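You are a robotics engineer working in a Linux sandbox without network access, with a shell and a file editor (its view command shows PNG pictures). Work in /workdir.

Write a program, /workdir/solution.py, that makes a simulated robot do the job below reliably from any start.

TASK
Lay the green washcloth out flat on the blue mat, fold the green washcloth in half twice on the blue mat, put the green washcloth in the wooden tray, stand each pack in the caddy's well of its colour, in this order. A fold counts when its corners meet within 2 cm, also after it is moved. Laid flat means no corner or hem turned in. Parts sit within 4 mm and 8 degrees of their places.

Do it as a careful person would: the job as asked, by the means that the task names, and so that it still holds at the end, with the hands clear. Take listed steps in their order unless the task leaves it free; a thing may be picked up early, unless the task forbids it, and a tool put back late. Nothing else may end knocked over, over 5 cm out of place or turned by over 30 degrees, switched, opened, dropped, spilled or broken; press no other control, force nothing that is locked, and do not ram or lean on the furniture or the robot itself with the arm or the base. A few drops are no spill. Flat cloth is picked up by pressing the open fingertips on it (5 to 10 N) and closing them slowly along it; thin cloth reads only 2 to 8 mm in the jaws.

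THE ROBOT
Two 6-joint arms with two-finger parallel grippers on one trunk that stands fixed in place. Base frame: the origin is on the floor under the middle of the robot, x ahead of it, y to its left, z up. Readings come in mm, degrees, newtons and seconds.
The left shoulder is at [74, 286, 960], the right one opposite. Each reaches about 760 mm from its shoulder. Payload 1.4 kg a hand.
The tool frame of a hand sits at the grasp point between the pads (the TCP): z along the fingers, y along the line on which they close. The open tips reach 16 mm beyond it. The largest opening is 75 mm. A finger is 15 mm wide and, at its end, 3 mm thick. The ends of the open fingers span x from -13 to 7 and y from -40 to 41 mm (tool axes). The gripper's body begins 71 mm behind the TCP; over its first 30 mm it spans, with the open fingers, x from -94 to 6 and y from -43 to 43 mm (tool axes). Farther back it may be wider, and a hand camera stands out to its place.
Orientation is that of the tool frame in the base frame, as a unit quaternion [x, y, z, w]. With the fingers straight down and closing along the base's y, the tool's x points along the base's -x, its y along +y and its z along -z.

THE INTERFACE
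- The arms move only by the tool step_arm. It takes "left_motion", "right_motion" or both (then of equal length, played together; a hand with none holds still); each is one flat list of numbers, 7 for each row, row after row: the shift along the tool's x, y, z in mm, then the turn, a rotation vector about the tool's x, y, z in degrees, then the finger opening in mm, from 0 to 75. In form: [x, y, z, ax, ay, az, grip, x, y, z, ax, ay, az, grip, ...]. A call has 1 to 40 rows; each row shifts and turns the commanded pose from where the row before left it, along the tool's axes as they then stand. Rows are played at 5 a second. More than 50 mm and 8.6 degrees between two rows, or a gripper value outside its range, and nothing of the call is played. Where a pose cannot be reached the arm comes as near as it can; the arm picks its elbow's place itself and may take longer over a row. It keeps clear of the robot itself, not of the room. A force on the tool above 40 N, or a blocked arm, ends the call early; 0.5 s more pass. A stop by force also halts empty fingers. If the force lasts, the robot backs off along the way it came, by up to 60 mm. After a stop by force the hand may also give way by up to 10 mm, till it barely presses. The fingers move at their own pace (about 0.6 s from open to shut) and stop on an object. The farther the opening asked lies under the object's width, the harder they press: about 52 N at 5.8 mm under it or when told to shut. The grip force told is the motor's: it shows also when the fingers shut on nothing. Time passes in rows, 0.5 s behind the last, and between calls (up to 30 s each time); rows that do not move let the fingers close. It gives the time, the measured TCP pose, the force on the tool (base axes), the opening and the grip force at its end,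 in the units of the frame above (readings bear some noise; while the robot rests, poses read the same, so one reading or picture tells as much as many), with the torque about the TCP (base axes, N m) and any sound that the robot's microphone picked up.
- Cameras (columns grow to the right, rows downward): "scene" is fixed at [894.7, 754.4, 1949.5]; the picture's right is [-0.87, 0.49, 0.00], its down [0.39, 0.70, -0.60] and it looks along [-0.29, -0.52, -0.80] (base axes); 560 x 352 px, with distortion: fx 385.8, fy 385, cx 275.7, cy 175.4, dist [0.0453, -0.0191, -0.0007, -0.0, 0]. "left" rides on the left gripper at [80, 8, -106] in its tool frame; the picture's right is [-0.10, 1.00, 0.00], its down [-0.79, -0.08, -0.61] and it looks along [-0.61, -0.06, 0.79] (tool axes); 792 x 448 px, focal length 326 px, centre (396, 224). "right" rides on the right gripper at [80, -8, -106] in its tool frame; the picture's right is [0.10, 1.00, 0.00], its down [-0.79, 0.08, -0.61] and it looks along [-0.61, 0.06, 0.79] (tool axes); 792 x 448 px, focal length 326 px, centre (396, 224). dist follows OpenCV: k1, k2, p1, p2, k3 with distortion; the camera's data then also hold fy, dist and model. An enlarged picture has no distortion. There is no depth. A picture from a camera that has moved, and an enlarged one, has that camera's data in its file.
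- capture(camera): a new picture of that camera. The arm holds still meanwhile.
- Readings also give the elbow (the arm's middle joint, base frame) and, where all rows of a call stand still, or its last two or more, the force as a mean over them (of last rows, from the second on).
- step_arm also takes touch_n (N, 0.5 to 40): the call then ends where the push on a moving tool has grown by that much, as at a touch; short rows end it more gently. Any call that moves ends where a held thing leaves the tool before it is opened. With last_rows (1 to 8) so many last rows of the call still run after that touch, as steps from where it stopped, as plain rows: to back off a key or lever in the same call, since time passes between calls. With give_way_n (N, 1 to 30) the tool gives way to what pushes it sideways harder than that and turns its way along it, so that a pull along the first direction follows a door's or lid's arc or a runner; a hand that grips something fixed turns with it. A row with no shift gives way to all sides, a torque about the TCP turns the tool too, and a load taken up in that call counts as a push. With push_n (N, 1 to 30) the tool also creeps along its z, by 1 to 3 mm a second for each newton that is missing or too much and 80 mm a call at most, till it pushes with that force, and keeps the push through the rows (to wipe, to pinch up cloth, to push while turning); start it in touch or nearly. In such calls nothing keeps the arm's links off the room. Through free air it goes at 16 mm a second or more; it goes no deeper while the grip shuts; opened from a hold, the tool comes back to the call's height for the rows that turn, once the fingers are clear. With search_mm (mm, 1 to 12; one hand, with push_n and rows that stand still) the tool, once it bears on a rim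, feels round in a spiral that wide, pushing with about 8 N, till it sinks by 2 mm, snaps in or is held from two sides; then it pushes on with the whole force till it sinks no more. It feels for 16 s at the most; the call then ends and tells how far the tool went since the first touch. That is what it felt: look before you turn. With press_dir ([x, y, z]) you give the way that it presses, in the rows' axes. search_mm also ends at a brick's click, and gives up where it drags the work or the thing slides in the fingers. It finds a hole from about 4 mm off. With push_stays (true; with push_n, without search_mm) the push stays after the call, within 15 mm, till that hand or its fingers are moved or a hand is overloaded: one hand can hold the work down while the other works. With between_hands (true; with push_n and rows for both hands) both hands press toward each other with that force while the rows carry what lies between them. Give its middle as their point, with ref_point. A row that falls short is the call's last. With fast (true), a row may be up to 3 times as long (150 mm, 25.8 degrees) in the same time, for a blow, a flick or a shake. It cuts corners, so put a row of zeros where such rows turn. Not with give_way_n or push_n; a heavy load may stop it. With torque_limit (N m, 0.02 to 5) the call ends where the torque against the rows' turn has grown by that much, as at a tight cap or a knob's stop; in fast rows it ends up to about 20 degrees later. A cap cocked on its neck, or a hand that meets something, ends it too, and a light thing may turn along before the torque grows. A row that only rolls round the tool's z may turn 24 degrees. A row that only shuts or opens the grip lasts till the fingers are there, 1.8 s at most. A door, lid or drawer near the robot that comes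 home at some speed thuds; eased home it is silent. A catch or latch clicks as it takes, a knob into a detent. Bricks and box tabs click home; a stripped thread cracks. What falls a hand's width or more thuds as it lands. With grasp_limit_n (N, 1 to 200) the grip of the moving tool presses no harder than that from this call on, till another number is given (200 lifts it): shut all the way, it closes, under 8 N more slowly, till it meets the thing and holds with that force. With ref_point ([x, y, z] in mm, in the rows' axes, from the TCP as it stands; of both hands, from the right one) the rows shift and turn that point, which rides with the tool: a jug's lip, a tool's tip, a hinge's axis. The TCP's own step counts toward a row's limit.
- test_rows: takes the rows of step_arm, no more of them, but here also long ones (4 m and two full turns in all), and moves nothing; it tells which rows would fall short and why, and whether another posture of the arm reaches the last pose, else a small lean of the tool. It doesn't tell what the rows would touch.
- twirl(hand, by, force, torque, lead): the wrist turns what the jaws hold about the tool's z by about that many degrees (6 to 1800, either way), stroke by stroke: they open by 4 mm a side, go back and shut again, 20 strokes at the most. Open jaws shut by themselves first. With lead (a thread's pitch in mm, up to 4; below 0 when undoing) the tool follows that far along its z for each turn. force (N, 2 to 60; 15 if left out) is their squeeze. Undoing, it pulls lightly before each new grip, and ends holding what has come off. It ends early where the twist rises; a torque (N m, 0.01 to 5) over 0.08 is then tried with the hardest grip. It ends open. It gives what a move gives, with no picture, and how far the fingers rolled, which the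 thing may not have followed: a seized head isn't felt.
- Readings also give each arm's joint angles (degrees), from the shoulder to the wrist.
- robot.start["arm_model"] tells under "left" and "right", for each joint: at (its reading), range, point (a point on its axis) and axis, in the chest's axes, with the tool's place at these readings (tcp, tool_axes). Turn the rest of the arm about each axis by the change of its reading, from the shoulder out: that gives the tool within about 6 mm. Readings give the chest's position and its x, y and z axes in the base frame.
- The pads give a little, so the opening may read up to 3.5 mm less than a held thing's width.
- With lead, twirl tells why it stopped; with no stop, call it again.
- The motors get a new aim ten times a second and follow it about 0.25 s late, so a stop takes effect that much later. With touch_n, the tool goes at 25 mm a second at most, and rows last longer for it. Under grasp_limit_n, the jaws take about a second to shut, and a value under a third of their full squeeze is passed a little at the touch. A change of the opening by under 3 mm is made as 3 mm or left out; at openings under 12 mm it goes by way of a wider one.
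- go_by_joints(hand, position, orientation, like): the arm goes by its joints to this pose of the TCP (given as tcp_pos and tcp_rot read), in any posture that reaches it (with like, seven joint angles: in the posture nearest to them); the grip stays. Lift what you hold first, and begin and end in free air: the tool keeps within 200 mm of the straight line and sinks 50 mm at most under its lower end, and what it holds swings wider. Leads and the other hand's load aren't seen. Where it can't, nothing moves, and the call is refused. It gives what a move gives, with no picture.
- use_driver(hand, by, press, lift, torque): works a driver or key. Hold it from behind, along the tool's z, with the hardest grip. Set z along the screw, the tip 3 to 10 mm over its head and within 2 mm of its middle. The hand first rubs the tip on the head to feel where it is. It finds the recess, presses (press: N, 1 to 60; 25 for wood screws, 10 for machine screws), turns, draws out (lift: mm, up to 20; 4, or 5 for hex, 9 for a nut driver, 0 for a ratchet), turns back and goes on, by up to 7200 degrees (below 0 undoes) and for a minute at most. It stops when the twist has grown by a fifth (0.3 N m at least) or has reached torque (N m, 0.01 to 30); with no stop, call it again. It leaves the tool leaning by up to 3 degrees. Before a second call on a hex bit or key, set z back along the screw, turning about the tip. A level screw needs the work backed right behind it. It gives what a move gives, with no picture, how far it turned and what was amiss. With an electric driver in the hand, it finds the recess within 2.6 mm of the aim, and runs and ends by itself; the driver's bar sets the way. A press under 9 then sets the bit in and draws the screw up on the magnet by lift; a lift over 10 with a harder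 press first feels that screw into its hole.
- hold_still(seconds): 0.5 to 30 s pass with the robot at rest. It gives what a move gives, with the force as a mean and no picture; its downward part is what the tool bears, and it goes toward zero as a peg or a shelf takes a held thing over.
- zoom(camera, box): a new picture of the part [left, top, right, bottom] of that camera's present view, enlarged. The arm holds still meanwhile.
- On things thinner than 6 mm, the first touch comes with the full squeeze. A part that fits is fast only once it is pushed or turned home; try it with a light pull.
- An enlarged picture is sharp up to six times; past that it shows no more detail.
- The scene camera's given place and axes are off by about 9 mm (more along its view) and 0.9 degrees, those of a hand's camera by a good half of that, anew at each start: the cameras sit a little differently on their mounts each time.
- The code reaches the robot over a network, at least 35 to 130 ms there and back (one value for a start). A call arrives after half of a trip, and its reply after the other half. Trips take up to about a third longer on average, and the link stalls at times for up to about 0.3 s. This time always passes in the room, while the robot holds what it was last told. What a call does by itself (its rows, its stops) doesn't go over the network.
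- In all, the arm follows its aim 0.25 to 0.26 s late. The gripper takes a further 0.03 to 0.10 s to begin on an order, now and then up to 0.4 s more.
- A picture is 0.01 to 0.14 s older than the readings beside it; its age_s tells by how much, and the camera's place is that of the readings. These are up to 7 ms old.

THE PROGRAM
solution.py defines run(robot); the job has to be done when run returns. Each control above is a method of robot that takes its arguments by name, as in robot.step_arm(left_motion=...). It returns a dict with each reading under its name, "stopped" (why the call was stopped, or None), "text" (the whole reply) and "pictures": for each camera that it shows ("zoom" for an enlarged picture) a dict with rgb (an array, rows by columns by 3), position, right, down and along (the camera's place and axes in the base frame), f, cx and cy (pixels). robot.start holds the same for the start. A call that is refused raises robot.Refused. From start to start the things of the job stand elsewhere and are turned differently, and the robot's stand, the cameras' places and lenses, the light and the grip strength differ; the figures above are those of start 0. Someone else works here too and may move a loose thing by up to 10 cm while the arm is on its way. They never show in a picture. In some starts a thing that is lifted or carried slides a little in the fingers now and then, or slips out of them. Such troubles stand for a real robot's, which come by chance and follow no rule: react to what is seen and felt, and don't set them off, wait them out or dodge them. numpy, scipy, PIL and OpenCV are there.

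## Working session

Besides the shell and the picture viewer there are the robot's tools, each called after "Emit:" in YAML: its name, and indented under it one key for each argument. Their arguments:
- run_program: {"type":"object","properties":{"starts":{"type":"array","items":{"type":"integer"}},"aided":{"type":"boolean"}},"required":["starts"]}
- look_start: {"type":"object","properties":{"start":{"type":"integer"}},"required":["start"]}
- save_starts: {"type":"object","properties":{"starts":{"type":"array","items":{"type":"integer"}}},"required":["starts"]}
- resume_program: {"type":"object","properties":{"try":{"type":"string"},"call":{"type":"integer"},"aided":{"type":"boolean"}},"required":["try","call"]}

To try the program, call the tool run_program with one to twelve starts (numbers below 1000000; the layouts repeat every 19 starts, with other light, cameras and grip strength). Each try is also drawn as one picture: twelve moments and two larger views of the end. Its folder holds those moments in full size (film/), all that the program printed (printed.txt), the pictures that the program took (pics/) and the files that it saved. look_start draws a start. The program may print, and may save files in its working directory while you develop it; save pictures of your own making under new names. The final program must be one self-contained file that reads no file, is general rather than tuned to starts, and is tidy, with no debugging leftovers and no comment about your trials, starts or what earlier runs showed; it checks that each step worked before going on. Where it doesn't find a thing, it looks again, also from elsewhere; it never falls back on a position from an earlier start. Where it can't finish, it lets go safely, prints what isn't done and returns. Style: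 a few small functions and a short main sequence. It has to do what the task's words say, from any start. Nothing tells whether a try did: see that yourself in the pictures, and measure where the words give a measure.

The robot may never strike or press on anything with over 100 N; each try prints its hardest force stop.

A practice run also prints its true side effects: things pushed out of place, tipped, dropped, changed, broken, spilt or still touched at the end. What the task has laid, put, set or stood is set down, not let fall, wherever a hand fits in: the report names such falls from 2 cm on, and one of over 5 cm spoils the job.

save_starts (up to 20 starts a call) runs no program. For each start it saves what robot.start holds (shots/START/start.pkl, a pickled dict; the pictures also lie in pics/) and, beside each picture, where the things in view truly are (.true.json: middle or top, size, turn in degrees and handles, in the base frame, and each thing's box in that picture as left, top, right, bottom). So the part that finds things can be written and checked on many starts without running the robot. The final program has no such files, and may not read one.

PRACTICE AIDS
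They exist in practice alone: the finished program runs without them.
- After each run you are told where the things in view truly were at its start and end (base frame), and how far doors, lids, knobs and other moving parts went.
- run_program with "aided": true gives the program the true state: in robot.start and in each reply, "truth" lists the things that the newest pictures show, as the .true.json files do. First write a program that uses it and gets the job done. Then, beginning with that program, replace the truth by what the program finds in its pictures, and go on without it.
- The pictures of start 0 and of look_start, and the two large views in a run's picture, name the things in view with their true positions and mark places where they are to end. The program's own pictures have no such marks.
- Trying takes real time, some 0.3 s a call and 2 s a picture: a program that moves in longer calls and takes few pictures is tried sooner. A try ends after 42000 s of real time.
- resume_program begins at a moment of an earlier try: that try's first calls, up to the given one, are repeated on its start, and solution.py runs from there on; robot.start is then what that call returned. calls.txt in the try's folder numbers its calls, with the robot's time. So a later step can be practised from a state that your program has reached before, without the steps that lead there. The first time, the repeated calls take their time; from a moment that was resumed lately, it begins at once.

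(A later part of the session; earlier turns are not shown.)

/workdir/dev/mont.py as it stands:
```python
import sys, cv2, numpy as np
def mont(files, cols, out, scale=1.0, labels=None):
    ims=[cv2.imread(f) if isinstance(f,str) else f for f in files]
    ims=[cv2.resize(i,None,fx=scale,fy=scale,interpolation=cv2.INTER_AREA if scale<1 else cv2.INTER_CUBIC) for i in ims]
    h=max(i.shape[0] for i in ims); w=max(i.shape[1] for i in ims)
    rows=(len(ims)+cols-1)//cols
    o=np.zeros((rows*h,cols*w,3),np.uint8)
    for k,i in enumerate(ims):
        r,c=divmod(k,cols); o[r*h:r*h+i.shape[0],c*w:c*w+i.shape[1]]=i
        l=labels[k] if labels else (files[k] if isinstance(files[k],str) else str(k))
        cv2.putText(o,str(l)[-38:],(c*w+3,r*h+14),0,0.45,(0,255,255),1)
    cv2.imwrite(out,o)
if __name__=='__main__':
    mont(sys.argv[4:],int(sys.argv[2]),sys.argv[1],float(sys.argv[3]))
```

Emit:
run_program:
  starts: [1001,1002,1003,1004]

```text
start 1001: the program ran to its end; ended at 630 s after 379 calls; force stops 0; side effects: none; picture: runs/128_start1001/film.png
truly, at the start (base frame, mm): green washcloth middle [326.0, 355.0, 756.0], its own corners [[406.0, 354.0, 767.0], [394.0, 279.0, 743.0], [315.0, 233.0, 744.0], [230.0, 444.0, 744.0]], 45% lying open; blue mat top [428.0, 0.0, 741.0], turned -90.0 degrees; towel basket top [557.0, 355.0, 745.0], turned -86.0 degrees; baby shampoo bottle middle [239.0, -327.0, 795.0], turned -12.0 degrees; hair rinse bottle middle [276.0, -424.0, 790.0], turned 25.0 degrees; curl spray can middle [371.0, -257.0, 792.0], turned 169.0 degrees; hair butter jar middle [349.0, -376.0, 767.0], turned 98.0 degrees; scalp oil bottle middle [309.0, -226.0, 775.0], turned 170.0 degrees; hair foam bottle middle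 [245.0, -235.0, 782.0], turned 136.0 degrees; white hair wash caddy middle [488.0, -310.0, 755.0], turned -90.0 degrees; wooden tray middle [557.0, 355.0, 760.0], turned -86.0 degrees
truly, at the end (base frame, mm): green washcloth middle [554.0, 356.0, 759.0], its own corners [[498.0, 295.0, 754.0], [491.0, 296.0, 749.0], [493.0, 296.0, 766.0], [493.0, 293.0, 760.0]], 24% lying open; blue mat top [428.0, 0.0, 741.0], turned -90.0 degrees; towel basket top [557.0, 355.0, 745.0], turned -86.0 degrees; baby shampoo bottle middle [527.0, -247.0, 800.0], turned 32.0 degrees; hair rinse bottle middle [529.0, -310.0, 795.0], turned 52.0 degrees; curl spray can middle [528.0, -375.0, 797.0], turned 152.0 degrees; hair butter jar middle [461.0, -246.0, 772.0], turned 119.0 degrees; scalp oil bottle middle [460.0, -311.0, 780.0], turned 152.0 degrees; hair foam bottle middle [461.0, -374.0, 787.0], turned 107.0 degrees; white hair wash caddy middle [488.0, -310.0, 755.0], turned -90.0 degrees; wooden tray middle [557.0, 355.0, 760.0], turned -86.0 degrees; yellow toddler t-shirt middle [446.0, 642.0, 760.0], its own corners (two of the hem, then the upper outer ends) [[402.0, 663.0, 741.0], [434.0, 659.0, 742.0], [384.0, 672.0, 743.0], [477.0, 588.0, 741.0]], the middle of its top edge [454.0, 711.0, 742.0], 28% lying open
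All done.

start 1002: the program ran to its end; ended at 1163 s after 665 calls; force stops 0; side effects: none; picture: runs/128_start1002/film.png
truly, at the start (base frame, mm): green washcloth middle [460.0, 364.0, 755.0], its own corners [[539.0, 356.0, 746.0], [523.0, 292.0, 745.0], [381.0, 232.0, 743.0], [373.0, 481.0, 743.0]], 51% lying open; blue mat top [528.0, 0.0, 741.0], turned -90.0 degrees; towel basket top [735.0, 336.0, 745.0], turned -90.0 degrees; baby shampoo bottle middle [432.0, -367.0, 795.0], turned 134.0 degrees; hair rinse bottle middle [328.0, -250.0, 790.0], turned 162.0 degrees; curl spray can middle [328.0, -404.0, 792.0], turned 132.0 degrees; hair butter jar middle [384.0, -467.0, 767.0], turned 10.0 degrees; scalp oil bottle middle [412.0, -236.0, 775.0], turned -150.0 degrees; hair foam bottle middle [364.0, -343.0, 782.0], turned 71.0 degrees; white hair wash caddy middle [588.0, -310.0, 755.0], turned -90.0 degrees
truly, at the end (base frame, mm): green washcloth middle [732.0, 332.0, 761.0], its own corners [[672.0, 273.0, 766.0], [664.0, 275.0, 759.0], [673.0, 277.0, 754.0], [667.0, 292.0, 750.0]], 26% lying open; blue mat top [528.0, 0.0, 741.0], turned -90.0 degrees; towel basket top [733.0, 336.0, 745.0], turned -90.0 degrees; baby shampoo bottle middle [627.0, -245.0, 800.0], turned 150.0 degrees; hair rinse bottle middle [629.0, -310.0, 795.0], turned 150.0 degrees; curl spray can middle [628.0, -374.0, 797.0], turned 146.0 degrees; hair butter jar middle [560.0, -245.0, 772.0], turned 45.0 degrees; scalp oil bottle middle [560.0, -309.0, 780.0], turned -161.0 degrees; hair foam bottle middle [561.0, -374.0, 787.0], turned 71.0 degrees; white hair wash caddy middle [588.0, -310.0, 755.0], turned -90.0 degrees; yellow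 toddler t-shirt middle [547.0, 641.0, 760.0], its own corners (two of the hem, then the upper outer ends) [[502.0, 663.0, 741.0], [534.0, 659.0, 742.0], [485.0, 672.0, 743.0], [577.0, 588.0, 741.0]], the middle of its top edge [554.0, 711.0, 742.0], 28% lying open
All done.

start 1003: the program ran to its end; ended at 1046 s after 589 calls; force stops 0; side effects: none; picture: runs/128_start1003/film.png
truly, at the start (base frame, mm): green washcloth middle [342.0, 305.0, 755.0], its own corners [[420.0, 310.0, 766.0], [415.0, 238.0, 744.0], [352.0, 184.0, 743.0], [230.0, 383.0, 744.0]], 46% lying open; blue mat top [428.0, -50.0, 741.0], turned -90.0 degrees; towel basket top [599.0, 305.0, 745.0], turned -98.0 degrees; baby shampoo bottle middle [353.0, -402.0, 795.0], turned 94.0 degrees; hair rinse bottle middle [426.0, -523.0, 790.0], turned -110.0 degrees; curl spray can middle [305.0, -529.0, 792.0], turned -43.0 degrees; hair butter jar middle [285.0, -424.0, 767.0], turned -76.0 degrees; scalp oil bottle middle [356.0, -527.0, 775.0], turned -2.0 degrees; hair foam bottle middle [263.0, -329.0, 782.0], turned 129.0 degrees; white hair wash caddy middle [488.0, -360.0, 755.0], turned -90.0 degrees
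truly, at the end (base frame, mm): green washcloth middle [598.0, 313.0, 761.0], its own corners [[535.0, 267.0, 768.0], [525.0, 264.0, 761.0], [521.0, 264.0, 752.0], [528.0, 265.0, 748.0]], 25% lying open; blue mat top [428.0, -50.0, 741.0], turned -90.0 degrees; towel basket top [599.0, 305.0, 745.0], turned -98.0 degrees; baby shampoo bottle middle [527.0, -298.0, 800.0], turned 115.0 degrees; hair rinse bottle middle [527.0, -359.0, 795.0], turned -26.0 degrees; curl spray can middle [527.0, -423.0, 797.0], turned -14.0 degrees; hair butter jar middle [460.0, -296.0, 772.0], turned -57.0 degrees; scalp oil bottle middle [459.0, -361.0, 780.0], turned 72.0 degrees; hair foam bottle middle [460.0, -424.0, 787.0], turned 119.0 degrees; white hair wash caddy middle [488.0, -360.0, 755.0], turned -90.0 degrees; yellow toddler t-shirt middle [447.0, 592.0, 760.0], its own corners (two of the hem, then the upper outer ends) [[402.0, 613.0, 741.0], [434.0, 609.0, 742.0], [385.0, 622.0, 743.0], [477.0, 538.0, 741.0]], the middle of its top edge [454.0, 661.0, 742.0], 28% lying open; wooden tray middle [599.0, 305.0, 760.0], turned -98.0 degrees
All done.

start 1004: the program ran to its end; ended at 710 s after 444 calls; force stops 0; side effects: none; picture: runs/128_start1004/film.png
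truly, at the start (base frame, mm): green washcloth middle [380.0, 353.0, 755.0], its own corners [[462.0, 366.0, 768.0], [461.0, 292.0, 743.0], [399.0, 230.0, 744.0], [268.0, 425.0, 744.0]], 46% lying open; blue mat top [478.0, 0.0, 741.0], turned -90.0 degrees; towel basket top [656.0, 335.0, 745.0], turned -91.0 degrees; baby shampoo bottle middle [414.0, -330.0, 795.0], turned 126.0 degrees; hair rinse bottle middle [488.0, -473.0, 790.0], turned -93.0 degrees; curl spray can middle [316.0, -247.0, 792.0], turned 177.0 degrees; hair butter jar middle [385.0, -432.0, 767.0], turned 98.0 degrees; scalp oil bottle middle [385.0, -230.0, 775.0], turned -68.0 degrees; hair foam bottle middle [333.0, -312.0, 782.0], turned 85.0 degrees; white hair wash caddy middle [538.0, -310.0, 755.0], turned -90.0 degrees; wooden tray middle [656.0, 335.0, 760.0], turned -91.0 degrees
truly, at the end (base frame, mm): green washcloth middle [663.0, 340.0, 759.0], its own corners [[600.0, 281.0, 756.0], [600.0, 285.0, 748.0], [601.0, 291.0, 770.0], [598.0, 282.0, 762.0]], 24% lying open; blue mat top [478.0, 0.0, 741.0], turned -90.0 degrees; towel basket top [656.0, 335.0, 745.0], turned -91.0 degrees; baby shampoo bottle middle [578.0, -245.0, 800.0], turned 122.0 degrees; hair rinse bottle middle [578.0, -309.0, 795.0], turned -11.0 degrees; curl spray can middle [579.0, -373.0, 797.0], turned 157.0 degrees; hair butter jar middle [509.0, -247.0, 772.0], turned 127.0 degrees; scalp oil bottle middle [509.0, -310.0, 780.0], turned -82.0 degrees; hair foam bottle middle [509.0, -373.0, 787.0], turned 78.0 degrees; white hair wash caddy middle [538.0, -310.0, 755.0], turned -90.0 degrees; yellow toddler t-shirt middle [497.0, 642.0, 760.0], its own corners (two of the hem, then the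 upper outer ends) [[452.0, 663.0, 741.0], [484.0, 659.0, 742.0], [435.0, 672.0, 743.0], [527.0, 588.0, 741.0]], the middle of its top edge [504.0, 711.0, 742.0], 28% lying open; wooden tray middle [656.0, 335.0, 760.0], turned -91.0 degrees
All done.
```

```bash
cd /workdir; ls runs/128_start1002; head -5 runs/128_start1002/calls.txt | cut -c1-200; ls runs/128_start100[23]/pics | grep zoom
```

```text
calls.txt
film
film.png
pics
printed.txt
solution.py
1 2.8 s step_arm
2 4.7 s step_arm
3 8.9 s step_arm
4 9.0 s capture
5 11.1 s step_arm
017_zoom.json
017_zoom.png
036_zoom.json
036_zoom.png
168_zoom.json
168_zoom.png
173_zoom.json
173_zoom.png
201_zoom.json
201_zoom.png
470_zoom.json
470_zoom.png
475_zoom.json
475_zoom.png
500_zoom.json
500_zoom.png
528_zoom.json
528_zoom.png
533_zoom.json
533_zoom.png
538_zoom.json
538_zoom.png
542_zoom.json
542_zoom.png
565_zoom.json
565_zoom.png
570_zoom.json
570_zoom.png
593_zoom.json
593_zoom.png
598_zoom.json
598_zoom.png
601_zoom.json
601_zoom.png
623_zoom.json
623_zoom.png
628_zoom.json
628_zoom.png
632_zoom.json
632_zoom.png
637_zoom.json
637_zoom.png
657_zoom.json
657_zoom.png
660_zoom.json
660_zoom.png
666_zoom.json
666_zoom.png
688_zoom.json
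688_zoom.png
693_zoom.json
693_zoom.png
018_zoom.json
018_zoom.png
040_zoom.json
040_zoom.png
201_zoom.json
201_zoom.png
207_zoom.json
207_zoom.png
232_zoom.json
232_zoom.png
349_zoom.json
349_zoom.png
354_zoom.json
354_zoom.png
380_zoom.json
380_zoom.png
409_zoom.json
409_zoom.png
412_zoom.json
412_zoom.png
434_zoom.json
434_zoom.png
439_zoom.json
439_zoom.png
444_zoom.json
444_zoom.png
452_zoom.json
452_zoom.png
456_zoom.json
456_zoom.png
474_zoom.json
474_zoom.png
479_zoom.json
479_zoom.png
484_zoom.json
484_zoom.png
489_zoom.json
489_zoom.png
496_zoom.json
496_zoom.png
517_zoom.json
517_zoom.png
522_zoom.json
522_zoom.png
527_zoom.json
527_zoom.png
532_zoom.json
532_zoom.png
555_zoom.json
555_zoom.png
560_zoom.json
560_zoom.png
564_zoom.json
564_zoom.png
606_zoom.json
606_zoom.png
611_zoom.json
611_zoom.png
616_zoom.json
616_zoom.png
```

View /workdir/runs/128_start1002/film.png

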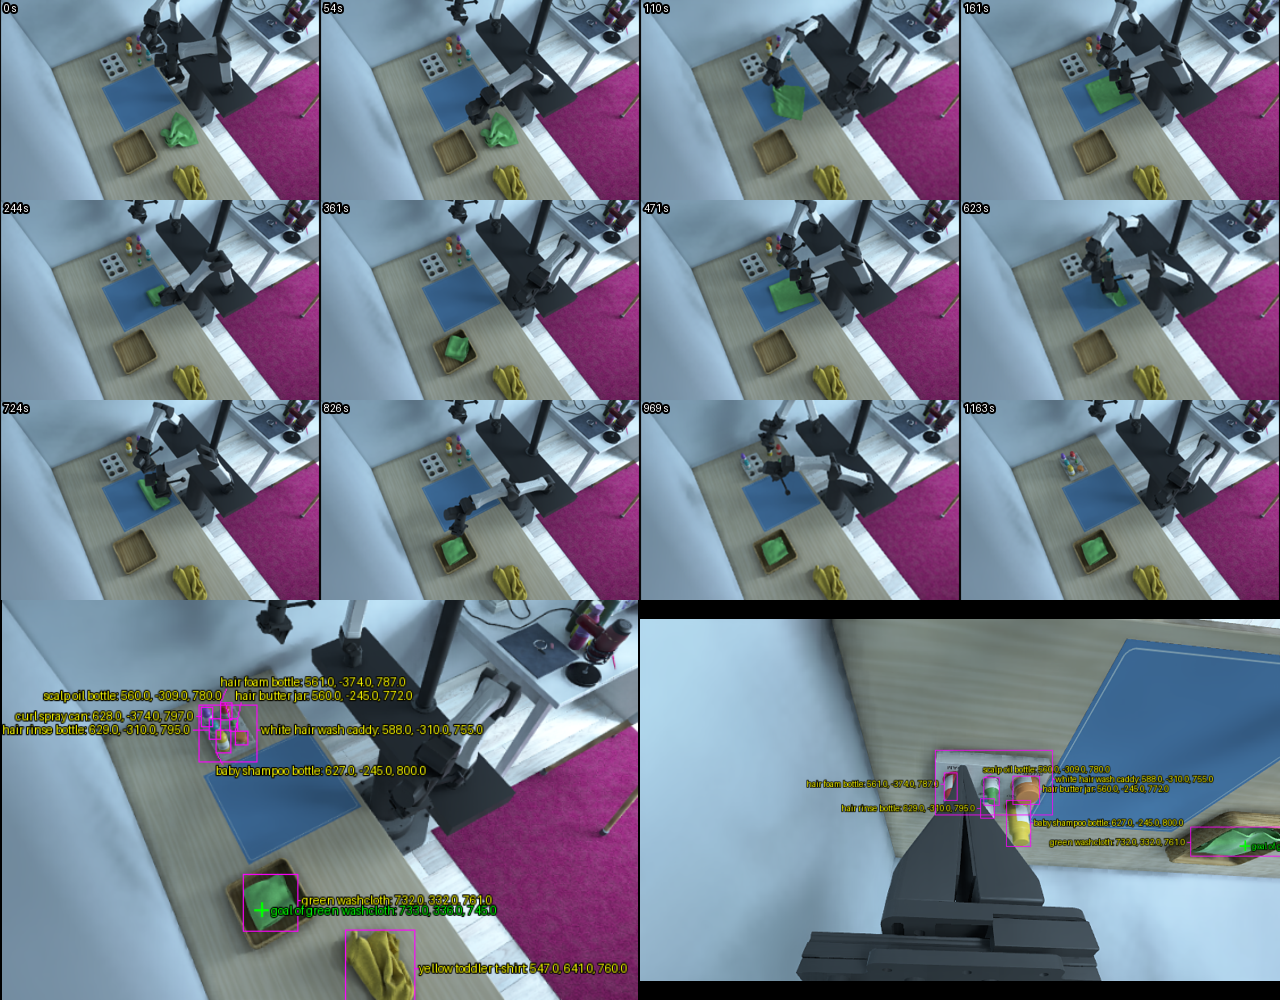

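```bash
cd /workdir && python3 dev/mont.py /tmp/a.png 3 0.6 runs/128_start1002/pics/{201,500}_zoom.png runs/128_start1003/pics/{232,380}_zoom.png $(ls runs/128_start1001/pics/*zoom.png | sed -n 5p) $(ls runs/128_start1004/pics/*zoom.png | sed -n 5p)
```

```text
(no output)
```

View /tmp/a.png

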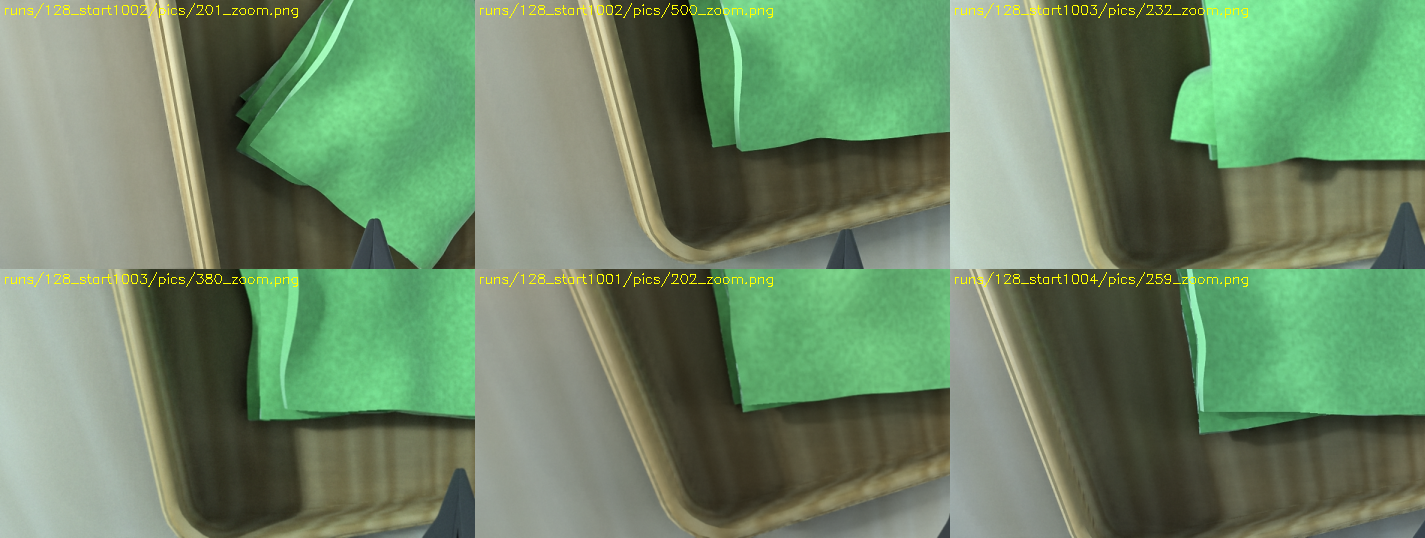

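```bash
cd /workdir && cat src/b_calib.py; sed -n '150,330p' src/h_packs.py
```

```text
# ---------------------------------------------------------------- calibration on the mat

TIP_CORNER = np.array([6.5, 1.2, 14.0])     # the fingertip's corner that the camera sees; y is from the pad


def is_mat(view):
    return view.coloured(105, 8, 112, 45)


def is_wood(view):
    red, _, blue = cv2.split(cv2.GaussianBlur(view.rgb, (0, 0), 1.0).astype(float))
    return (red > 0.86 * blue) & (red > 55) & (view.hsv[..., 1] < 80)


def level_grid(low, high, step, z):
    xs, ys = np.arange(low[0], high[0], step), np.arange(low[1], high[1], step)
    return np.stack([*np.meshgrid(xs, ys, indexing='ij'), np.full((len(xs), len(ys)), z)], -1)


def seen_on(view, mask, points):
    pixels = view.pixels(points)
    return (sample(mask, pixels) > 0.5) & view.inside(pixels)


def rough_mat(views):
    """Where a rectangle of the mat's size covers most blue and least wood; None if too little blue shows."""
    grid = level_grid((0, -700), (1100, 700), 8.0, MAT_TOP)
    blue = sum(seen_on(v, is_mat(v), grid).astype(np.float32) for v in views)
    wood = sum(seen_on(v, is_wood(v), grid).astype(np.float32) for v in views)
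    score = cv2.blur(blue - wood, tuple(int(n) for n in MAT_SIZE[::-1] / 8), borderType=cv2.BORDER_CONSTANT)
    best = np.unravel_index(score.argmax(), score.shape)
    return np.array([*grid[best][:2], 0.0]) if score[best] > 0.3 else None


def mat_corners(mat):
    return np.c_[rectangle(mat, MAT_SIZE, mat[2]), np.full(4, MAT_TOP)]


def edge_gaps(rays, camera, corners):
    """The angle (as a tangent) by which each ray misses each side of a polygon."""
    normals = np.cross(corners - camera[0], np.roll(corners, -1, 0) - camera[0]) @ camera[1]
    return rays @ (normals / norm(normals[:, :2])[:, None]).T


def mat_edges(view, mat):
    """The mat's sides in a picture, each as (side, the rays through its two visible ends)."""
    smooth = cv2.GaussianBlur(view.rgb.astype(np.float32), (0, 0), 0.8)
    wood, found = is_wood(view), [np.zeros((0, 2))]
    for outline in outlines(morph(morph(is_mat(view), cv2.MORPH_CLOSE, 9), cv2.MORPH_OPEN, 5), 1500):
        points, normals = sharpen_outline(outline, smooth[..., 2] - smooth[..., 0])
        found.append(points[view.inside(points, 5) & (sample(wood, points + 4 * normals) > 0.5)][::3])
    rays, corners = view.rays(np.concatenate(found)), mat_corners(mat)
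    if len(rays) < 40:
        return []

    def gaps(x):
        return edge_gaps(rays, (view.place + x[:3], rotmat(x[3:]) @ view.axes), corners) * view.focal[0]

    x = np.zeros(6)
    for scale in (20, 5, 1.5, 0.5):
        x = least_squares(lambda x: np.r_[np.abs(gaps(x)).min(1), x / [30, 30, 30, 6, 6, 6] * scale], x,
                          loss='cauchy', f_scale=scale).x
    near = np.abs(gaps(x)) < 1.2
    if near.any(1).mean() < 0.7:
        return []
    edges = []
    for side in np.nonzero(near.sum(0) >= 15)[0]:
        points = rays[near[:, side]]
        along = np.linalg.svd(points - points.mean(0), full_matrices=False)[2][0]
        ends = np.percentile((points - points.mean(0)) @ along, [8, 92])
        edges.append((side, points.mean(0) + np.outer(ends, along)))
    return edges


def finger_corners(view):
    """The rays to both open fingertips, seen against the mat; None where the mat is not behind them."""
    smooth = cv2.GaussianBlur(view.rgb.astype(np.float32), (0, 0), 1.5)
    blueness, tips = smooth[..., 2] - smooth[..., 0], []
    for part in np.array_split(np.arange(blueness.shape[1]), 2):
        dark = morph(blueness[:, part] < 0.55 * np.median(blueness[:len(smooth) // 2, part]), cv2.MORPH_OPEN, 3)
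        fingers = [c for c in outlines(dark, 3000) if c[:, 1].max() >= len(dark) - 2]
        if not fingers or fingers[0][:, 1].min() < 10:
            return None
        top = fingers[0][fingers[0][:, 1] <= fingers[0][:, 1].min() + 3]
        tips.append([top[:, 0].mean() + part[0], top[:, 1].min() - 0.5])
    rays = view.rays(tips)
    return rays if 0.46 < rays[1, 0] - rays[0, 0] < 0.62 and abs(abs(rays[1, 1] - rays[0, 1]) - 0.04) < 0.02 else None


def parked(arm):
    return np.array([300.0, 380.0 * arm.side, 1000.0]), facing(0, 15)


def pose_to_see(arm, point, yaw, height, tilt=0.0, ahead=30.0):
    """A pose at a height, near the asked tilt, whose camera sees the point so far ahead of the fingers' line."""
    for lean in np.arange(tilt, 46, 5.0):
        R = facing(yaw, lean)
        lens = R @ arm.mount[0]
        back = (height + lens[2] - point[2]) * np.tan(np.radians(min(lean + ahead, 55)))
        p = at(point[:2] - toward(yaw) * back - lens[:2], height)
        p[0] += max(0, 215 - p[0] - lens[0], 250 - p[0])
        if arm.reaches((p, R), 5):
            return p, R
    return None


def fit_errors(rig):
    """Fit the mat's place and both arms' errors to all the edges and fingertips that were seen."""
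    def misses(x):
        corners, out = mat_corners(x[:3]), [((x[3:].reshape(2, -1) - USUAL_ERRORS) / ERROR_SPREAD).ravel()]
        errors = dict(zip((arm.name for arm in rig.arms), x[3:].reshape(2, -1)))
        for arm in rig.arms:
            e = errors[arm.name]
            for joints, way, edges in arm.sightings:
                camera = arm.camera_pose(arm.true_pose(joints, way, e), e)
                out += [edge_gaps(ends, camera, corners)[:, side] / 0.0018 for side, ends in edges]
            place, axes = arm.camera_mount(e)
            for width, rays in arm.fingers:
                tips = (np.array([TIP_CORNER * [1, s, 1] + [0, s * width / 2, 0] for s in (-1, 1)]) - place) @ axes
                out.append((tips / tips[:, 2:] - rays)[:, :2].ravel() / 0.0015)
        return np.concatenate(out)

    fit = least_squares(misses, np.r_[rig.mat, rig.left.errors, rig.right.errors], loss='soft_l1')
    rig.mat, (rig.left.errors, rig.right.errors) = fit.x[:3], fit.x[3:].reshape(2, -1)
    for arm in rig.arms:
        arm.aim = arm.true_pose(arm.sent, arm.way, arm.errors)
    return np.sqrt(np.mean(fit.fun ** 2))


def sight_mat(rig, arm):
    view = rig.look(arm)
    edges = mat_edges(view, rig.mat)
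    if len(edges) >= 2:
        arm.sightings.append((view.joints, view.way, edges))
    return view


def find_mat(rig):
    views = [View(picture) for picture in rig.robot.start['pictures'].values()]
    rig.swing({arm: parked(arm) for arm in rig.arms})
    for yaw in (45, 20, 70):
        rig.mat = rough_mat(views)
        if rig.mat is not None:
            return
        rig.swing({arm: (parked(arm)[0], facing(-yaw * arm.side, 15)) for arm in rig.arms})
        views += [rig.look(arm) for arm in rig.arms]
    raise GiveUp('the blue mat was not found')


def calibrate(rig):
    """Show the mat to each hand's camera from several postures, and learn where the hands truly are."""
    find_mat(rig)
    views = []
    for arm in rig.arms:
        middle = at(rig.mat, MAT_TOP)
        rig.set_grip([arm], 0)
        for swing, height, tilt in ((-50, 960, 5), (-25, 900, -15), (0, 1000, 20), (30, 900, 15), (70, 950, 0), (20, 890, -10)):
            pose = pose_to_see(arm, middle, arm.bearing(middle) + swing * arm.side, height, tilt)
            if pose and rig.swing({arm: pose}):
                views.append(sight_mat(rig, arm))
        arm.grip = 75.0
        for height, yaw in ((830, -20), (800, 0), (800, -40)):
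            poses = [pose_to_see(arm, middle + [-x, y * arm.side, 0], yaw * arm.side, height, -10, 33)
                     for x, y in ((40, 0), (60, 50), (80, 90))]
            if not any(poses) or not rig.swing({arm: next(filter(None, poses))}):
                continue
            sight_mat(rig, arm)
            rays = finger_corners(rig.look(arm, (270, 140, 530, 287)))
            if rays is not None:
                arm.fingers.append((arm.width, rays))
                break
        rig.move({arm: [shifted(arm.aim, UP * max(0, 920 - arm.aim[0][2]))]}, 36)
        rig.swing({arm: parked(arm)})
        if len(arm.sightings) < 3:
            raise GiveUp('the mat\'s edges were not seen')
        fit_errors(rig)
    for view in views:
        view.place, view.axes = view.arm.camera_pose(view.arm.true_pose(view.joints, view.way, view.arm.errors))
    return views


    rig.set_grip([arm], 0, rows=4, grasp_limit_n=PACK_GRIP)
    p, R = arm.pose
    return ((pack.foot - p) @ R * [1, 0, 1], unit(pack.axis @ R * [1, 0, 1])) if carries(arm, pack) else None


def carries(arm, pack):
    return 2 * pack.cap - 4 < arm.width < 2 * pack.radius + 3


def upright_at(foot, hold, R):
    """The pose near the orientation R in which the held pack stands upright with its foot at a point."""
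    R = rotmat(np.degrees(np.cross(R @ hold[1], UP))) @ R
    return foot - R @ hold[0], R


def wells_shift(view, packs, pack):
    """By how much the rings around a pack's well lie off where they were thought to be."""
    known = [other for other in packs if other.well is not None]

    def score(x):
        parts = [np.array(ring_match([view], other, other.well + x)) * np.exp(-(norm(other.well - pack.well) / 60) ** 2)
                 for other in known]
        total, count = sum(parts)
        return total / (count + 6)

    tries = level_grid((-33, -33), (34, 34), 3.0, 0)[..., :2].reshape(-1, 2)
    shift, match = climb(score, tries[(score(tries) - norm(tries) / 600).argmax()], (1.2, 1.2))
    return shift if match > 0.1 else None


def watch_well(rig, packs, pack):
    """Bring the left hand's camera to where it sees a pack's well from the mat's side, past the other packs."""
    arm, wells = rig.left, np.array([other.well for other in packs if other.well is not None])
    middle, others, options = at(wells.mean(0), CADDY_TOP + 30), obstacles(rig, packs, pack)[2:], []
    for yaw, distance, tilt in itertools.product(range(-90, -44, 8), range(400, 700, 40), range(5, 50, 8)):
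        R = facing(yaw, tilt)
        pose = middle - facing(yaw, tilt + 22)[:, 2] * distance - R @ arm.mount[0], R
        if pose[0][1] > wells[:, 1].max() + 230 and pose[0][2] > 860 and arm.reaches(pose, 5):
            line = np.linspace(at(pack.well, CADDY_TOP + 5), arm.camera_pose(pose)[0], 60)
            hidden = pack.radius - min([pack.radius] + [block.distance(line).min() for block in others])
            options.append((yaw + distance / 12 + abs(tilt - 25) / 2 + 3 * hidden, pose))
    arm.grip = 0.0
    _, pose = min(options, key=lambda option: option[0], default=(0, arm.aim))
    if norm(pose[0] - arm.aim[0]) > 30:
        rig.swing({arm: pose})


def sight_held(rig, packs, pack, hold):
    """Look at the held pack and at the rings with both cameras; gives how the pack sits in the fingers."""
    p, R = rig.right.pose
    foot, axis = p + R @ hold[0], R @ hold[1]
    around = box_points((-45, 45), (-45, 45), (-8, foot[2] + pack.height + 12 - CADDY_TOP), 200) + at(pack.well, CADDY_TOP)
    views = [rig.look(rig.right), close_look(rig, rig.left, around)]
    shift = wells_shift(views[0], packs, pack)
    ray = unit(at(pack.well, CADDY_TOP) - views[0].place)
    for other in packs if shift is not None else ():     # a flat view tells little of how far away the rings are
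        other.shift_well(shift - ray[:2] * (shift @ ray[:2]) * np.clip(2 + 4 * ray[2], 0, 1))
    shift = wells_shift(views[1], packs, pack)
    if shift is None:
        return hold
    views[1].place = views[1].place - at(shift, 0)
    fingers = np.split(hand_points((p, R), rig.right.width)[0], 2)
    views[1].free &= ~covered_by(views[1], fingers, int(3 * views[1].focal[0] / norm(p - views[1].place)))
    foot, seen_axis, match = fit_free(views, pack, foot, axis)
    return ((foot - p) @ R, seen_axis @ R if norm(seen_axis - axis) > 0.08 else hold[1]) if match > 0.2 else hold


def into_well(rig, packs, pack, hold, R):
    """Bring the held pack's foot over its ring by sight and lower it; tells whether it went in."""
    arm = rig.right

    def lower(z, step, off=(0, 0)):
        rig.move({arm: [upright_at(at(pack.well + off, z), hold, R)]}, step, rest=2)
        return arm.pose[0] + arm.pose[1] @ hold[0]

    lower(CADDY_TOP + 24, 12)
    rig.settle([arm], 2.0, 2)
    hold = sight_held(rig, packs, pack, hold)
    for off in ((0, 0), (0, 0), (1.5, 0), (-1.5, 0), (0, 1.5), (0, -1.5), (3, 0), (-3, 0)):
        for _ in range(3):
            lower(CADDY_TOP + 6, 6, off)
            rig.settle([arm], 1.0, 2)
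            if not carries(arm, pack):
                return False
            hold = sight_held(rig, packs, pack, hold)
            if norm((arm.pose[0] + arm.pose[1] @ hold[0] - at(pack.well + off, CADDY_TOP + 6)) * [1, 1, 0.3]) < 1.6:
                break
        if lower(CADDY_TOP - 6, 3, off)[2] < CADDY_TOP - 3.2 and lower(CADDY_TOP - 14, 3, off)[2] < CADDY_TOP - 9:
            lower(WELL_FLOOR, 4, off)
            pack.foot, pack.axis = at(pack.well, WELL_FLOOR), UP
            return True
        lower(CADDY_TOP + 12, 6)
    return False


def carry_pack(rig, pack, hold, goal):
    """Lift the held pack over the others and bring it above a pose; tells whether it is still held."""
    arm, high = rig.right, PACKS_TOP + 18 + norm(hold[0])
    rig.move({arm: [lifted(arm, shifted(arm.aim, UP), high)]}, 18)
    if carries(arm, pack):
        rig.swing({arm: lifted(arm, goal, high)}, 30, rest=0)
    return carries(arm, pack)


def move_pack(rig, packs, pack, width, grasp, release):
    """Carry out one plan; tells whether the pack now stands in its well."""
    arm, stood, done = rig.right, pack.stands, False
    hold = grasp_pack(rig, pack, width, grasp)
    arm.misses.append(grasp if hold is None else release)       # should the pack be left over, it is tried another way
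    if hold is not None:
        if carry_pack(rig, pack, hold, release) and stood:
            watch_well(rig, packs, pack)
            done = into_well(rig, packs, pack, hold, release[1])
            if not done:
                rig.swing({rig.left: parked(rig.left)})
                spot = free_spot(rig, obstacles(rig, packs, pack))
                release = upright_at(spot, hold, facing(arm.bearing(spot), tilt_of(release[1])))
        if not done and carries(arm, pack) and carry_pack(rig, pack, hold, release):
            rig.move({arm: [lifted(arm, release, release[0][2] + 15), shifted(release, -UP)]}, 10, rest=2)
        width = 2 * pack.radius + 9
    if hold is not None or arm.grip == 0:
        rig.set_grip([arm], width, rows=3, grasp_limit_n=200)
        rig.move({arm: [lifted(arm, arm.aim, arm.aim[0][2] + 25), lifted(arm, shifted(arm.aim, UP * 26), PACKS_TOP + 50)]}, 15)
    return done


def push_plans(rig, packs, pack):
    """Ways to roll or shove a fallen pack to where it has more room, as (cost, first pose, last pose)."""
    arm, blocks = rig.right, obstacles(rig, packs, pack)
    middle, side = pack.foot + pack.axis * pack.height / 2, unit(np.cross(pack.axis, UP))
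    rolls = [(middle + pack.radius * toward(behind) @ [UP, -way] - 3 * UP, way * 45, 60 - behind)
             for way in (side, -side) for behind in (60, 40, 20)]
    shoves = [(middle - way * (pack.height / 2 + 12), way * 80, 0) for way in (pack.axis, -pack.axis)]
    for point, push, dearer in rolls + shoves:
        line = middle + push + np.outer([-0.5, 0, 0.5], pack.axis * pack.height)
        room = min(block.distance(line).min() - (block.top - TABLE > 150) * 20 for block in blocks)
        dearer += 0.3 * abs(norm((middle + push - arm.base)[:2]) - 380) - 2 * min(room, 80)
        for off, tilt, lean in itertools.product(range(-90, 91, 30), range(0, 46, 15), (0, 20, 40)):
            first = tip_pose(point, point[2], turn('x', -lean) @ facing(arm.bearing(point) + off, tilt))
            poses = first, shifted(first, push * [1, 1, 0])
            yield dearer + (tilt + lean) / 4 + sum(pose_cost(arm, pose, 0, blocks) for pose in poses), *poses


def push_clear(rig, packs, pack):
    """Move a fallen pack that cannot be grasped with the shut fingertips."""
    arm = rig.right
    cost, first, last = min(push_plans(rig, packs, pack), key=lambda plan: plan[0])
    arm.grip = 0.0
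    arm.misses.append(first)
    if cost < np.inf and rig.swing({arm: lifted(arm, shifted(first, [0, 10, 0]), PACKS_TOP + 40)}):
        rig.move({arm: [shifted(first, UP * 35)]}, 15, rest=2)
        rig.move({arm: [first, last]}, 4)
        rig.move({arm: [lifted(arm, arm.aim, PACKS_TOP + 50)]}, 15)


def stand_packs(rig):
    packs = all_packs()
    for count in range(20):
        rig.swing({rig.left: parked(rig.left)})
        take_stock(rig, packs)
        if all(pack.well is not None and pack.seated for pack in packs):
            return
        move, watching = next_move(rig, packs), False
        stuck = [pack for pack in packs if pack.foot is not None and not pack.stands
                 and plan_off_its_side(rig, packs, pack)[0] == np.inf]
        if stuck and (count % 3 < 2 or not move):
            push_clear(rig, packs, stuck[count % len(stuck)])
            continue
        while move:
            clear_of_left = move[0].stands and move[0].foot[1] < rig.mat[1] - 130
            if watching and not clear_of_left:
                rig.swing({rig.left: parked(rig.left)})
            watching = move_pack(rig, packs, *move)
            move = next_move(rig, packs) if watching else None
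    raise GiveUp('not in their wells: ' + ', '.join(p.name for p in packs if p.well is None or not p.seated))
```

```bash
cd /workdir && cat src/g_packsight.py; awk 'length>130' src/*.py | wc -l
```

```text
# ---------------------------------------------------------------- seeing the packs and their wells

WHITE = np.array([150.0, 170, 185])
CADDY_TOP, WELL_FLOOR = TABLE + 30, TABLE + 5


def tint(rgb):
    return rgb / (rgb.mean(-1, keepdims=True) + 1) - WHITE / WHITE.mean()


class Pack:
    """A round pack: a body up to its shoulder, then a narrower cap. It stands or lies with its foot at foot."""

    def __init__(self, name, rgb, diameter, height, cap, shoulder):
        self.name, self.tint = name, tint(np.array(rgb, float))
        self.radius, self.height, self.cap, self.shoulder = diameter / 2, height, cap / 2, shoulder
        self.foot = self.axis = self.well = None

    @property
    def stands(self):
        return self.foot is not None and self.axis[2] > 0.98

    @property
    def seated(self):
        return self.stands and self.foot[2] < CADDY_TOP - 15 and norm(self.foot[:2] - self.well) < 12

    def shift_well(self, shift):
        if self.well is not None:
            self.foot = self.foot + at(shift, 0) if self.seated else self.foot
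            self.well = self.well + shift

    def blocks(self):
        if self.foot is None:
            return []
        if self.stands:
            return [Block(self.foot, self.foot[2] + self.shoulder + 4, radius=self.radius),
                    Block(self.foot, self.foot[2] + self.height, radius=self.cap)]
        middle = self.foot + self.axis * self.height / 2
        return [Block(middle, max(self.foot[2], 2 * middle[2] - self.foot[2]) + self.radius,
                      (self.height, 2 * self.radius), heading(self.axis))]

    def likeness(self, tints):
        """About 1 for the pack's own colour, falling toward 0 for paler and for other colours."""
        along = tints @ unit(self.tint)
        across = np.sqrt(np.maximum((tints ** 2).sum(-1) - along ** 2, 0))
        return np.clip((along - 2 * np.maximum(across - 0.06 * np.abs(along), 0)) / norm(self.tint), 0, 0.8) / 0.8

    def outline(self, feet, axes, eye, out):
        """For rows of poses: points on the coloured parts of the outline seen from the eye, moved outward."""
        feet, axes = feet[:, None], axes[:, None]
        level = ((eye - feet) * axes).sum(-1, keepdims=True)
        front = eye - feet - level * axes
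        distance, front = norm(front)[..., None], unit(front)
        body = [*np.linspace(5, 0.26 * self.height, 3), 0.7 * self.height, self.shoulder - 1]
        heights = np.array(body + [self.height - 8, self.height - 3])[:, None]
        radii = np.array([self.radius] * 5 + [self.cap] * 2)[:, None]
        tangent, arc = np.arccos(np.minimum(radii / distance, 1)), np.radians([-60, -30, 0, 30, 60])[:, None]
        parts = ((heights, radii, tangent), (heights, radii, -tangent),
                 (0.7 - out, self.radius - 0.7, arc + np.pi * (level < 0)),
                 (self.height - 0.4 + out, self.cap - 0.4, arc + np.pi * (level > self.height)))
        return np.concatenate([feet + axes * height + (radius + out) * (front * np.cos(angle) + np.cross(axes, front) * np.sin(angle))
                               for height, radius, angle in parts], 1)


def all_packs():
    return [Pack('yellow', (165, 164, 74), 40, 110, 30, 87), Pack('teal', (50, 135, 148), 35, 100, 25, 78),
            Pack('purple', (98, 79, 166), 31, 105, 21, 82), Pack('orange', (147, 111, 75), 45, 55, 40, 44),
            Pack('green', (66, 118, 80), 26, 70, 16, 52), Pack('red', (129, 51, 57), 38, 85, 28, 65)]


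def prepare(view):
    if not hasattr(view, 'tints'):
        view.tints = tint(cv2.GaussianBlur(view.rgb.astype(np.float32), (0, 0), 0.7)).astype(np.float32)
        view.free, view.likeness = ~hidden_by_hand(view), {}
    return view


def likeness_at(view, pack, points):
    """How much the picture looks like the pack at the points, and which of the points it shows."""
    if pack.name not in prepare(view).likeness:
        view.likeness[pack.name] = pack.likeness(view.tints)
    pixels = view.pixels(points)
    return sample(view.likeness[pack.name], pixels), view.inside(pixels, 1) & (sample(view.free, pixels) > 0.5)


def outline_match(views, pack, feet, axes, width):
    """For rows of poses: how well the pack's colour ends at their outline, from 0 to 1."""
    total, count = 0, 0
    for view in views:
        points = pack.outline(feet, axes, view.place, -width)
        inner, shown = likeness_at(view, pack, points)
        outer, shown_too = likeness_at(view, pack, pack.outline(feet, axes, view.place, width))
        shown &= shown_too & ((feet[:, 2:] != WELL_FLOOR) | (points[..., 2] > CADDY_TOP))
        total, count = total + ((inner - outer) * shown).sum(1), count + shown.sum(1)
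    return total / (count + 6)


def fit_standing(views, pack, foot, step=3.0):
    """The place near the foot, at its height, where the standing pack fits the pictures best, and how well."""
    place = foot[:2]
    for width, steps in ((3.5, step), (1.6, 0.8)):
        place, match = climb(lambda x: outline_match(views, pack, np.c_[x, np.full(len(x), foot[2])], UP[None], width),
                             place, [steps] * 2, 3)
    return at(place, foot[2]), UP, match


def fit_lying(views, pack, foot, axis):
    """Shift and turn a fallen pack on the level till it fits the pictures best."""
    middle = foot + axis * pack.height / 2

    def poses(x):
        axes = np.c_[toward(x[:, 2]).T * norm(axis[:2]), np.full(len(x), axis[2])]
        return np.c_[x[:, :2], np.full(len(x), middle[2])] - axes * pack.height / 2, axes

    best = [*middle[:2], heading(axis)]
    for width, steps in ((4.5, (4, 4, 7)), (2.8, (1, 1, 2))):
        best, match = climb(lambda x: outline_match(views, pack, *poses(x), width), best, steps, 3)
    feet, axes = poses(best[None])
    return feet[0], axes[0], match


def fit_free(views, pack, foot, axis, stages=((4.5, 6.0), (2.0, 2.0), (0.9, 0.6))):
    """The foot and axis near the given ones with which a pack fits pictures from several sides best, and how well."""
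    across = np.linalg.svd(axis[None])[2][1:]

    def poses(x):
        axes = unit(axis + x[:, 3:] @ across / pack.height)
        return foot + x[:, :3] + (axis - axes) * pack.height / 2, axes

    best = np.zeros(5)
    for width, step in stages:
        best, match = climb(lambda x: outline_match(views, pack, *poses(x), width) - norm(x) / 500, best, [step] * 5, 5)
    feet, axes = poses(best[None])
    return feet[0], axes[0], match


def find_pack(views, pack, low, high):
    """Where the pack stands or lies within an area, as (foot, axis, match)."""
    poses = [(UP, TABLE), (UP, CADDY_TOP)]
    for yaw in range(0, 360, 20):
        poses += [(at(toward(yaw), 0), floor + pack.radius) for floor in (TABLE, CADDY_TOP)]
        poses += [(at(toward(yaw) * np.sqrt(1 - rise ** 2), rise), TABLE + 0.85 * pack.radius + max(0, -rise) * pack.height)
                  for rise in (-0.45, 0.45, 0.75)]
    rough, caps = [], {}
    for axis, z in poses:
        cap = axis * (pack.height - 6)
        if z + cap[2] not in caps:
            grid = level_grid(low, high, 5.0, z + cap[2]).reshape(-1, 3)
            seen = sum(like * shown for like, shown in (likeness_at(view, pack, grid) for view in views))
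            caps[z + cap[2]] = grid[np.argsort(-seen)[:min(900, (seen > 0.5).sum())]]
        feet = caps[z + cap[2]] - cap
        if len(feet):
            matches = outline_match(views, pack, feet, axis[None], 5.0)
            rough.append((matches.max(), feet[matches.argmax()], axis))
    fits = [fit_standing(views, pack, foot) for _, foot, axis in rough if axis[2] == 1]
    if pack.well is not None:
        fits.append(fit_standing(views, pack, at(pack.well, WELL_FLOOR), 2.0))
    rough.sort(key=lambda item: -item[0])
    for _, foot, axis in [item for item in rough if item[2][2] == 0][:2]:
        fits += [fit_lying(views, pack, foot, axis), fit_lying(views, pack, foot + axis * pack.height, -axis)]
    for _, foot, axis in [item for item in rough[:4] if item[2][2] not in (0, 1)][:2]:
        fits.append(fit_free(views, pack, foot, axis, ((4.5, 6.0), (3.5, 5.0), (2.8, 1.5))))
    return likeliest(views, pack, fits) if fits else (None, None, 0.0)


def likeliest(views, pack, fits):
    """Of several fits, the one that matches well, covers most of the pack's colour and rests in a usual way."""
    covered = np.zeros(len(fits))
    for view in views:
        colour = (view.likeness[pack.name] > 0.6) & view.free
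        covered += [(colour & covered_by(view, pack.outline(foot[None], axis[None], view.place, 2), 0)).sum()
                    for foot, axis, _ in fits]
    usual = [0.1 * (axis[2] in (0, 1)) + 0.05 * (foot[2] == TABLE) + 0.1 * (foot[2] == WELL_FLOOR) for foot, axis, _ in fits]
    matches = outline_match(views, pack, np.array([fit[0] for fit in fits]), np.array([fit[1] for fit in fits]), 2.8)
    best = np.argmax(matches + 0.4 * covered / (covered.max() + 1) + usual)
    return *fits[best][:2], matches[best]


def ring_match(views, pack, centres, width=3.2):
    """For rows of places on the caddy's top: the summed evidence of the pack's ring there, and the points seen."""
    round_ = toward(np.arange(0, 360, 12)).T
    total, count = 0, 0
    for view in views:
        tints, shown = [], True
        for out in (0, width, -width):
            flat = centres[:, None] + round_ * (pack.radius + 3.1 + out)
            pixels = view.pixels(np.concatenate([flat, np.full(flat.shape[:2] + (1,), CADDY_TOP)], -1))
            tints.append(np.stack([sample(prepare(view).tints[..., k], pixels) for k in range(3)], -1))
            shown = shown & view.inside(pixels, 1) & (sample(view.free, pixels) > 0.5)
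        ridge = np.minimum(pack.likeness(tints[0] - tints[1]), np.maximum((tints[0] - tints[2]) @ pack.tint, 0) * 5)
        total, count = total + (ridge * shown).sum(1), count + shown.sum(1)
    return total, count


def fit_well(views, pack, place, step=1.5):
    def score(x):
        total, count = ring_match(views, pack, x)
        return total / (count + 6)

    return climb(score, place, [step] * 2)


def find_well(views, pack, low, high):
    """The middle of the ring of the pack's colour; each picture gives its own, and those that agree count."""
    grid, found = level_grid(low, high, 2.0, CADDY_TOP), []
    kernel = np.zeros((41, 41), np.float32)
    for out, weight in ((0, 2), (4, -1), (-4, -1)):
        for x, y in toward(np.arange(0, 360, 3)).T * (pack.radius + 3.1 + out) / 2:
            kernel[int(round(20 + x)), int(round(20 + y))] += weight
    for view in views:
        pixels = view.pixels(grid)
        strength = sample(prepare(view).tints @ unit(pack.tint), pixels)
        ridge = np.clip(cv2.morphologyEx(strength, cv2.MORPH_TOPHAT, np.ones((5, 5))), 0, 0.2)
        response = cv2.filter2D(ridge * seen_on(view, view.free, grid), -1, kernel)
        peaks = np.argwhere(response == cv2.dilate(response, np.ones((15, 15))))
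        peaks = sorted(map(tuple, peaks), key=lambda peak: -response[peak])[:4]
        found.append(max((fit_well([view], pack, grid[peak][:2], 0.7) for peak in peaks), key=lambda fit: fit[1]))
    places, matches = map(np.array, zip(*found))
    weights = (norm(places[:, None] - places) < 12) * (matches > 0.08) * matches
    best = weights[weights.sum(1).argmax()]
    return (best @ places / best.sum(), best.max()) if best.any() else (None, 0.0)


8
```

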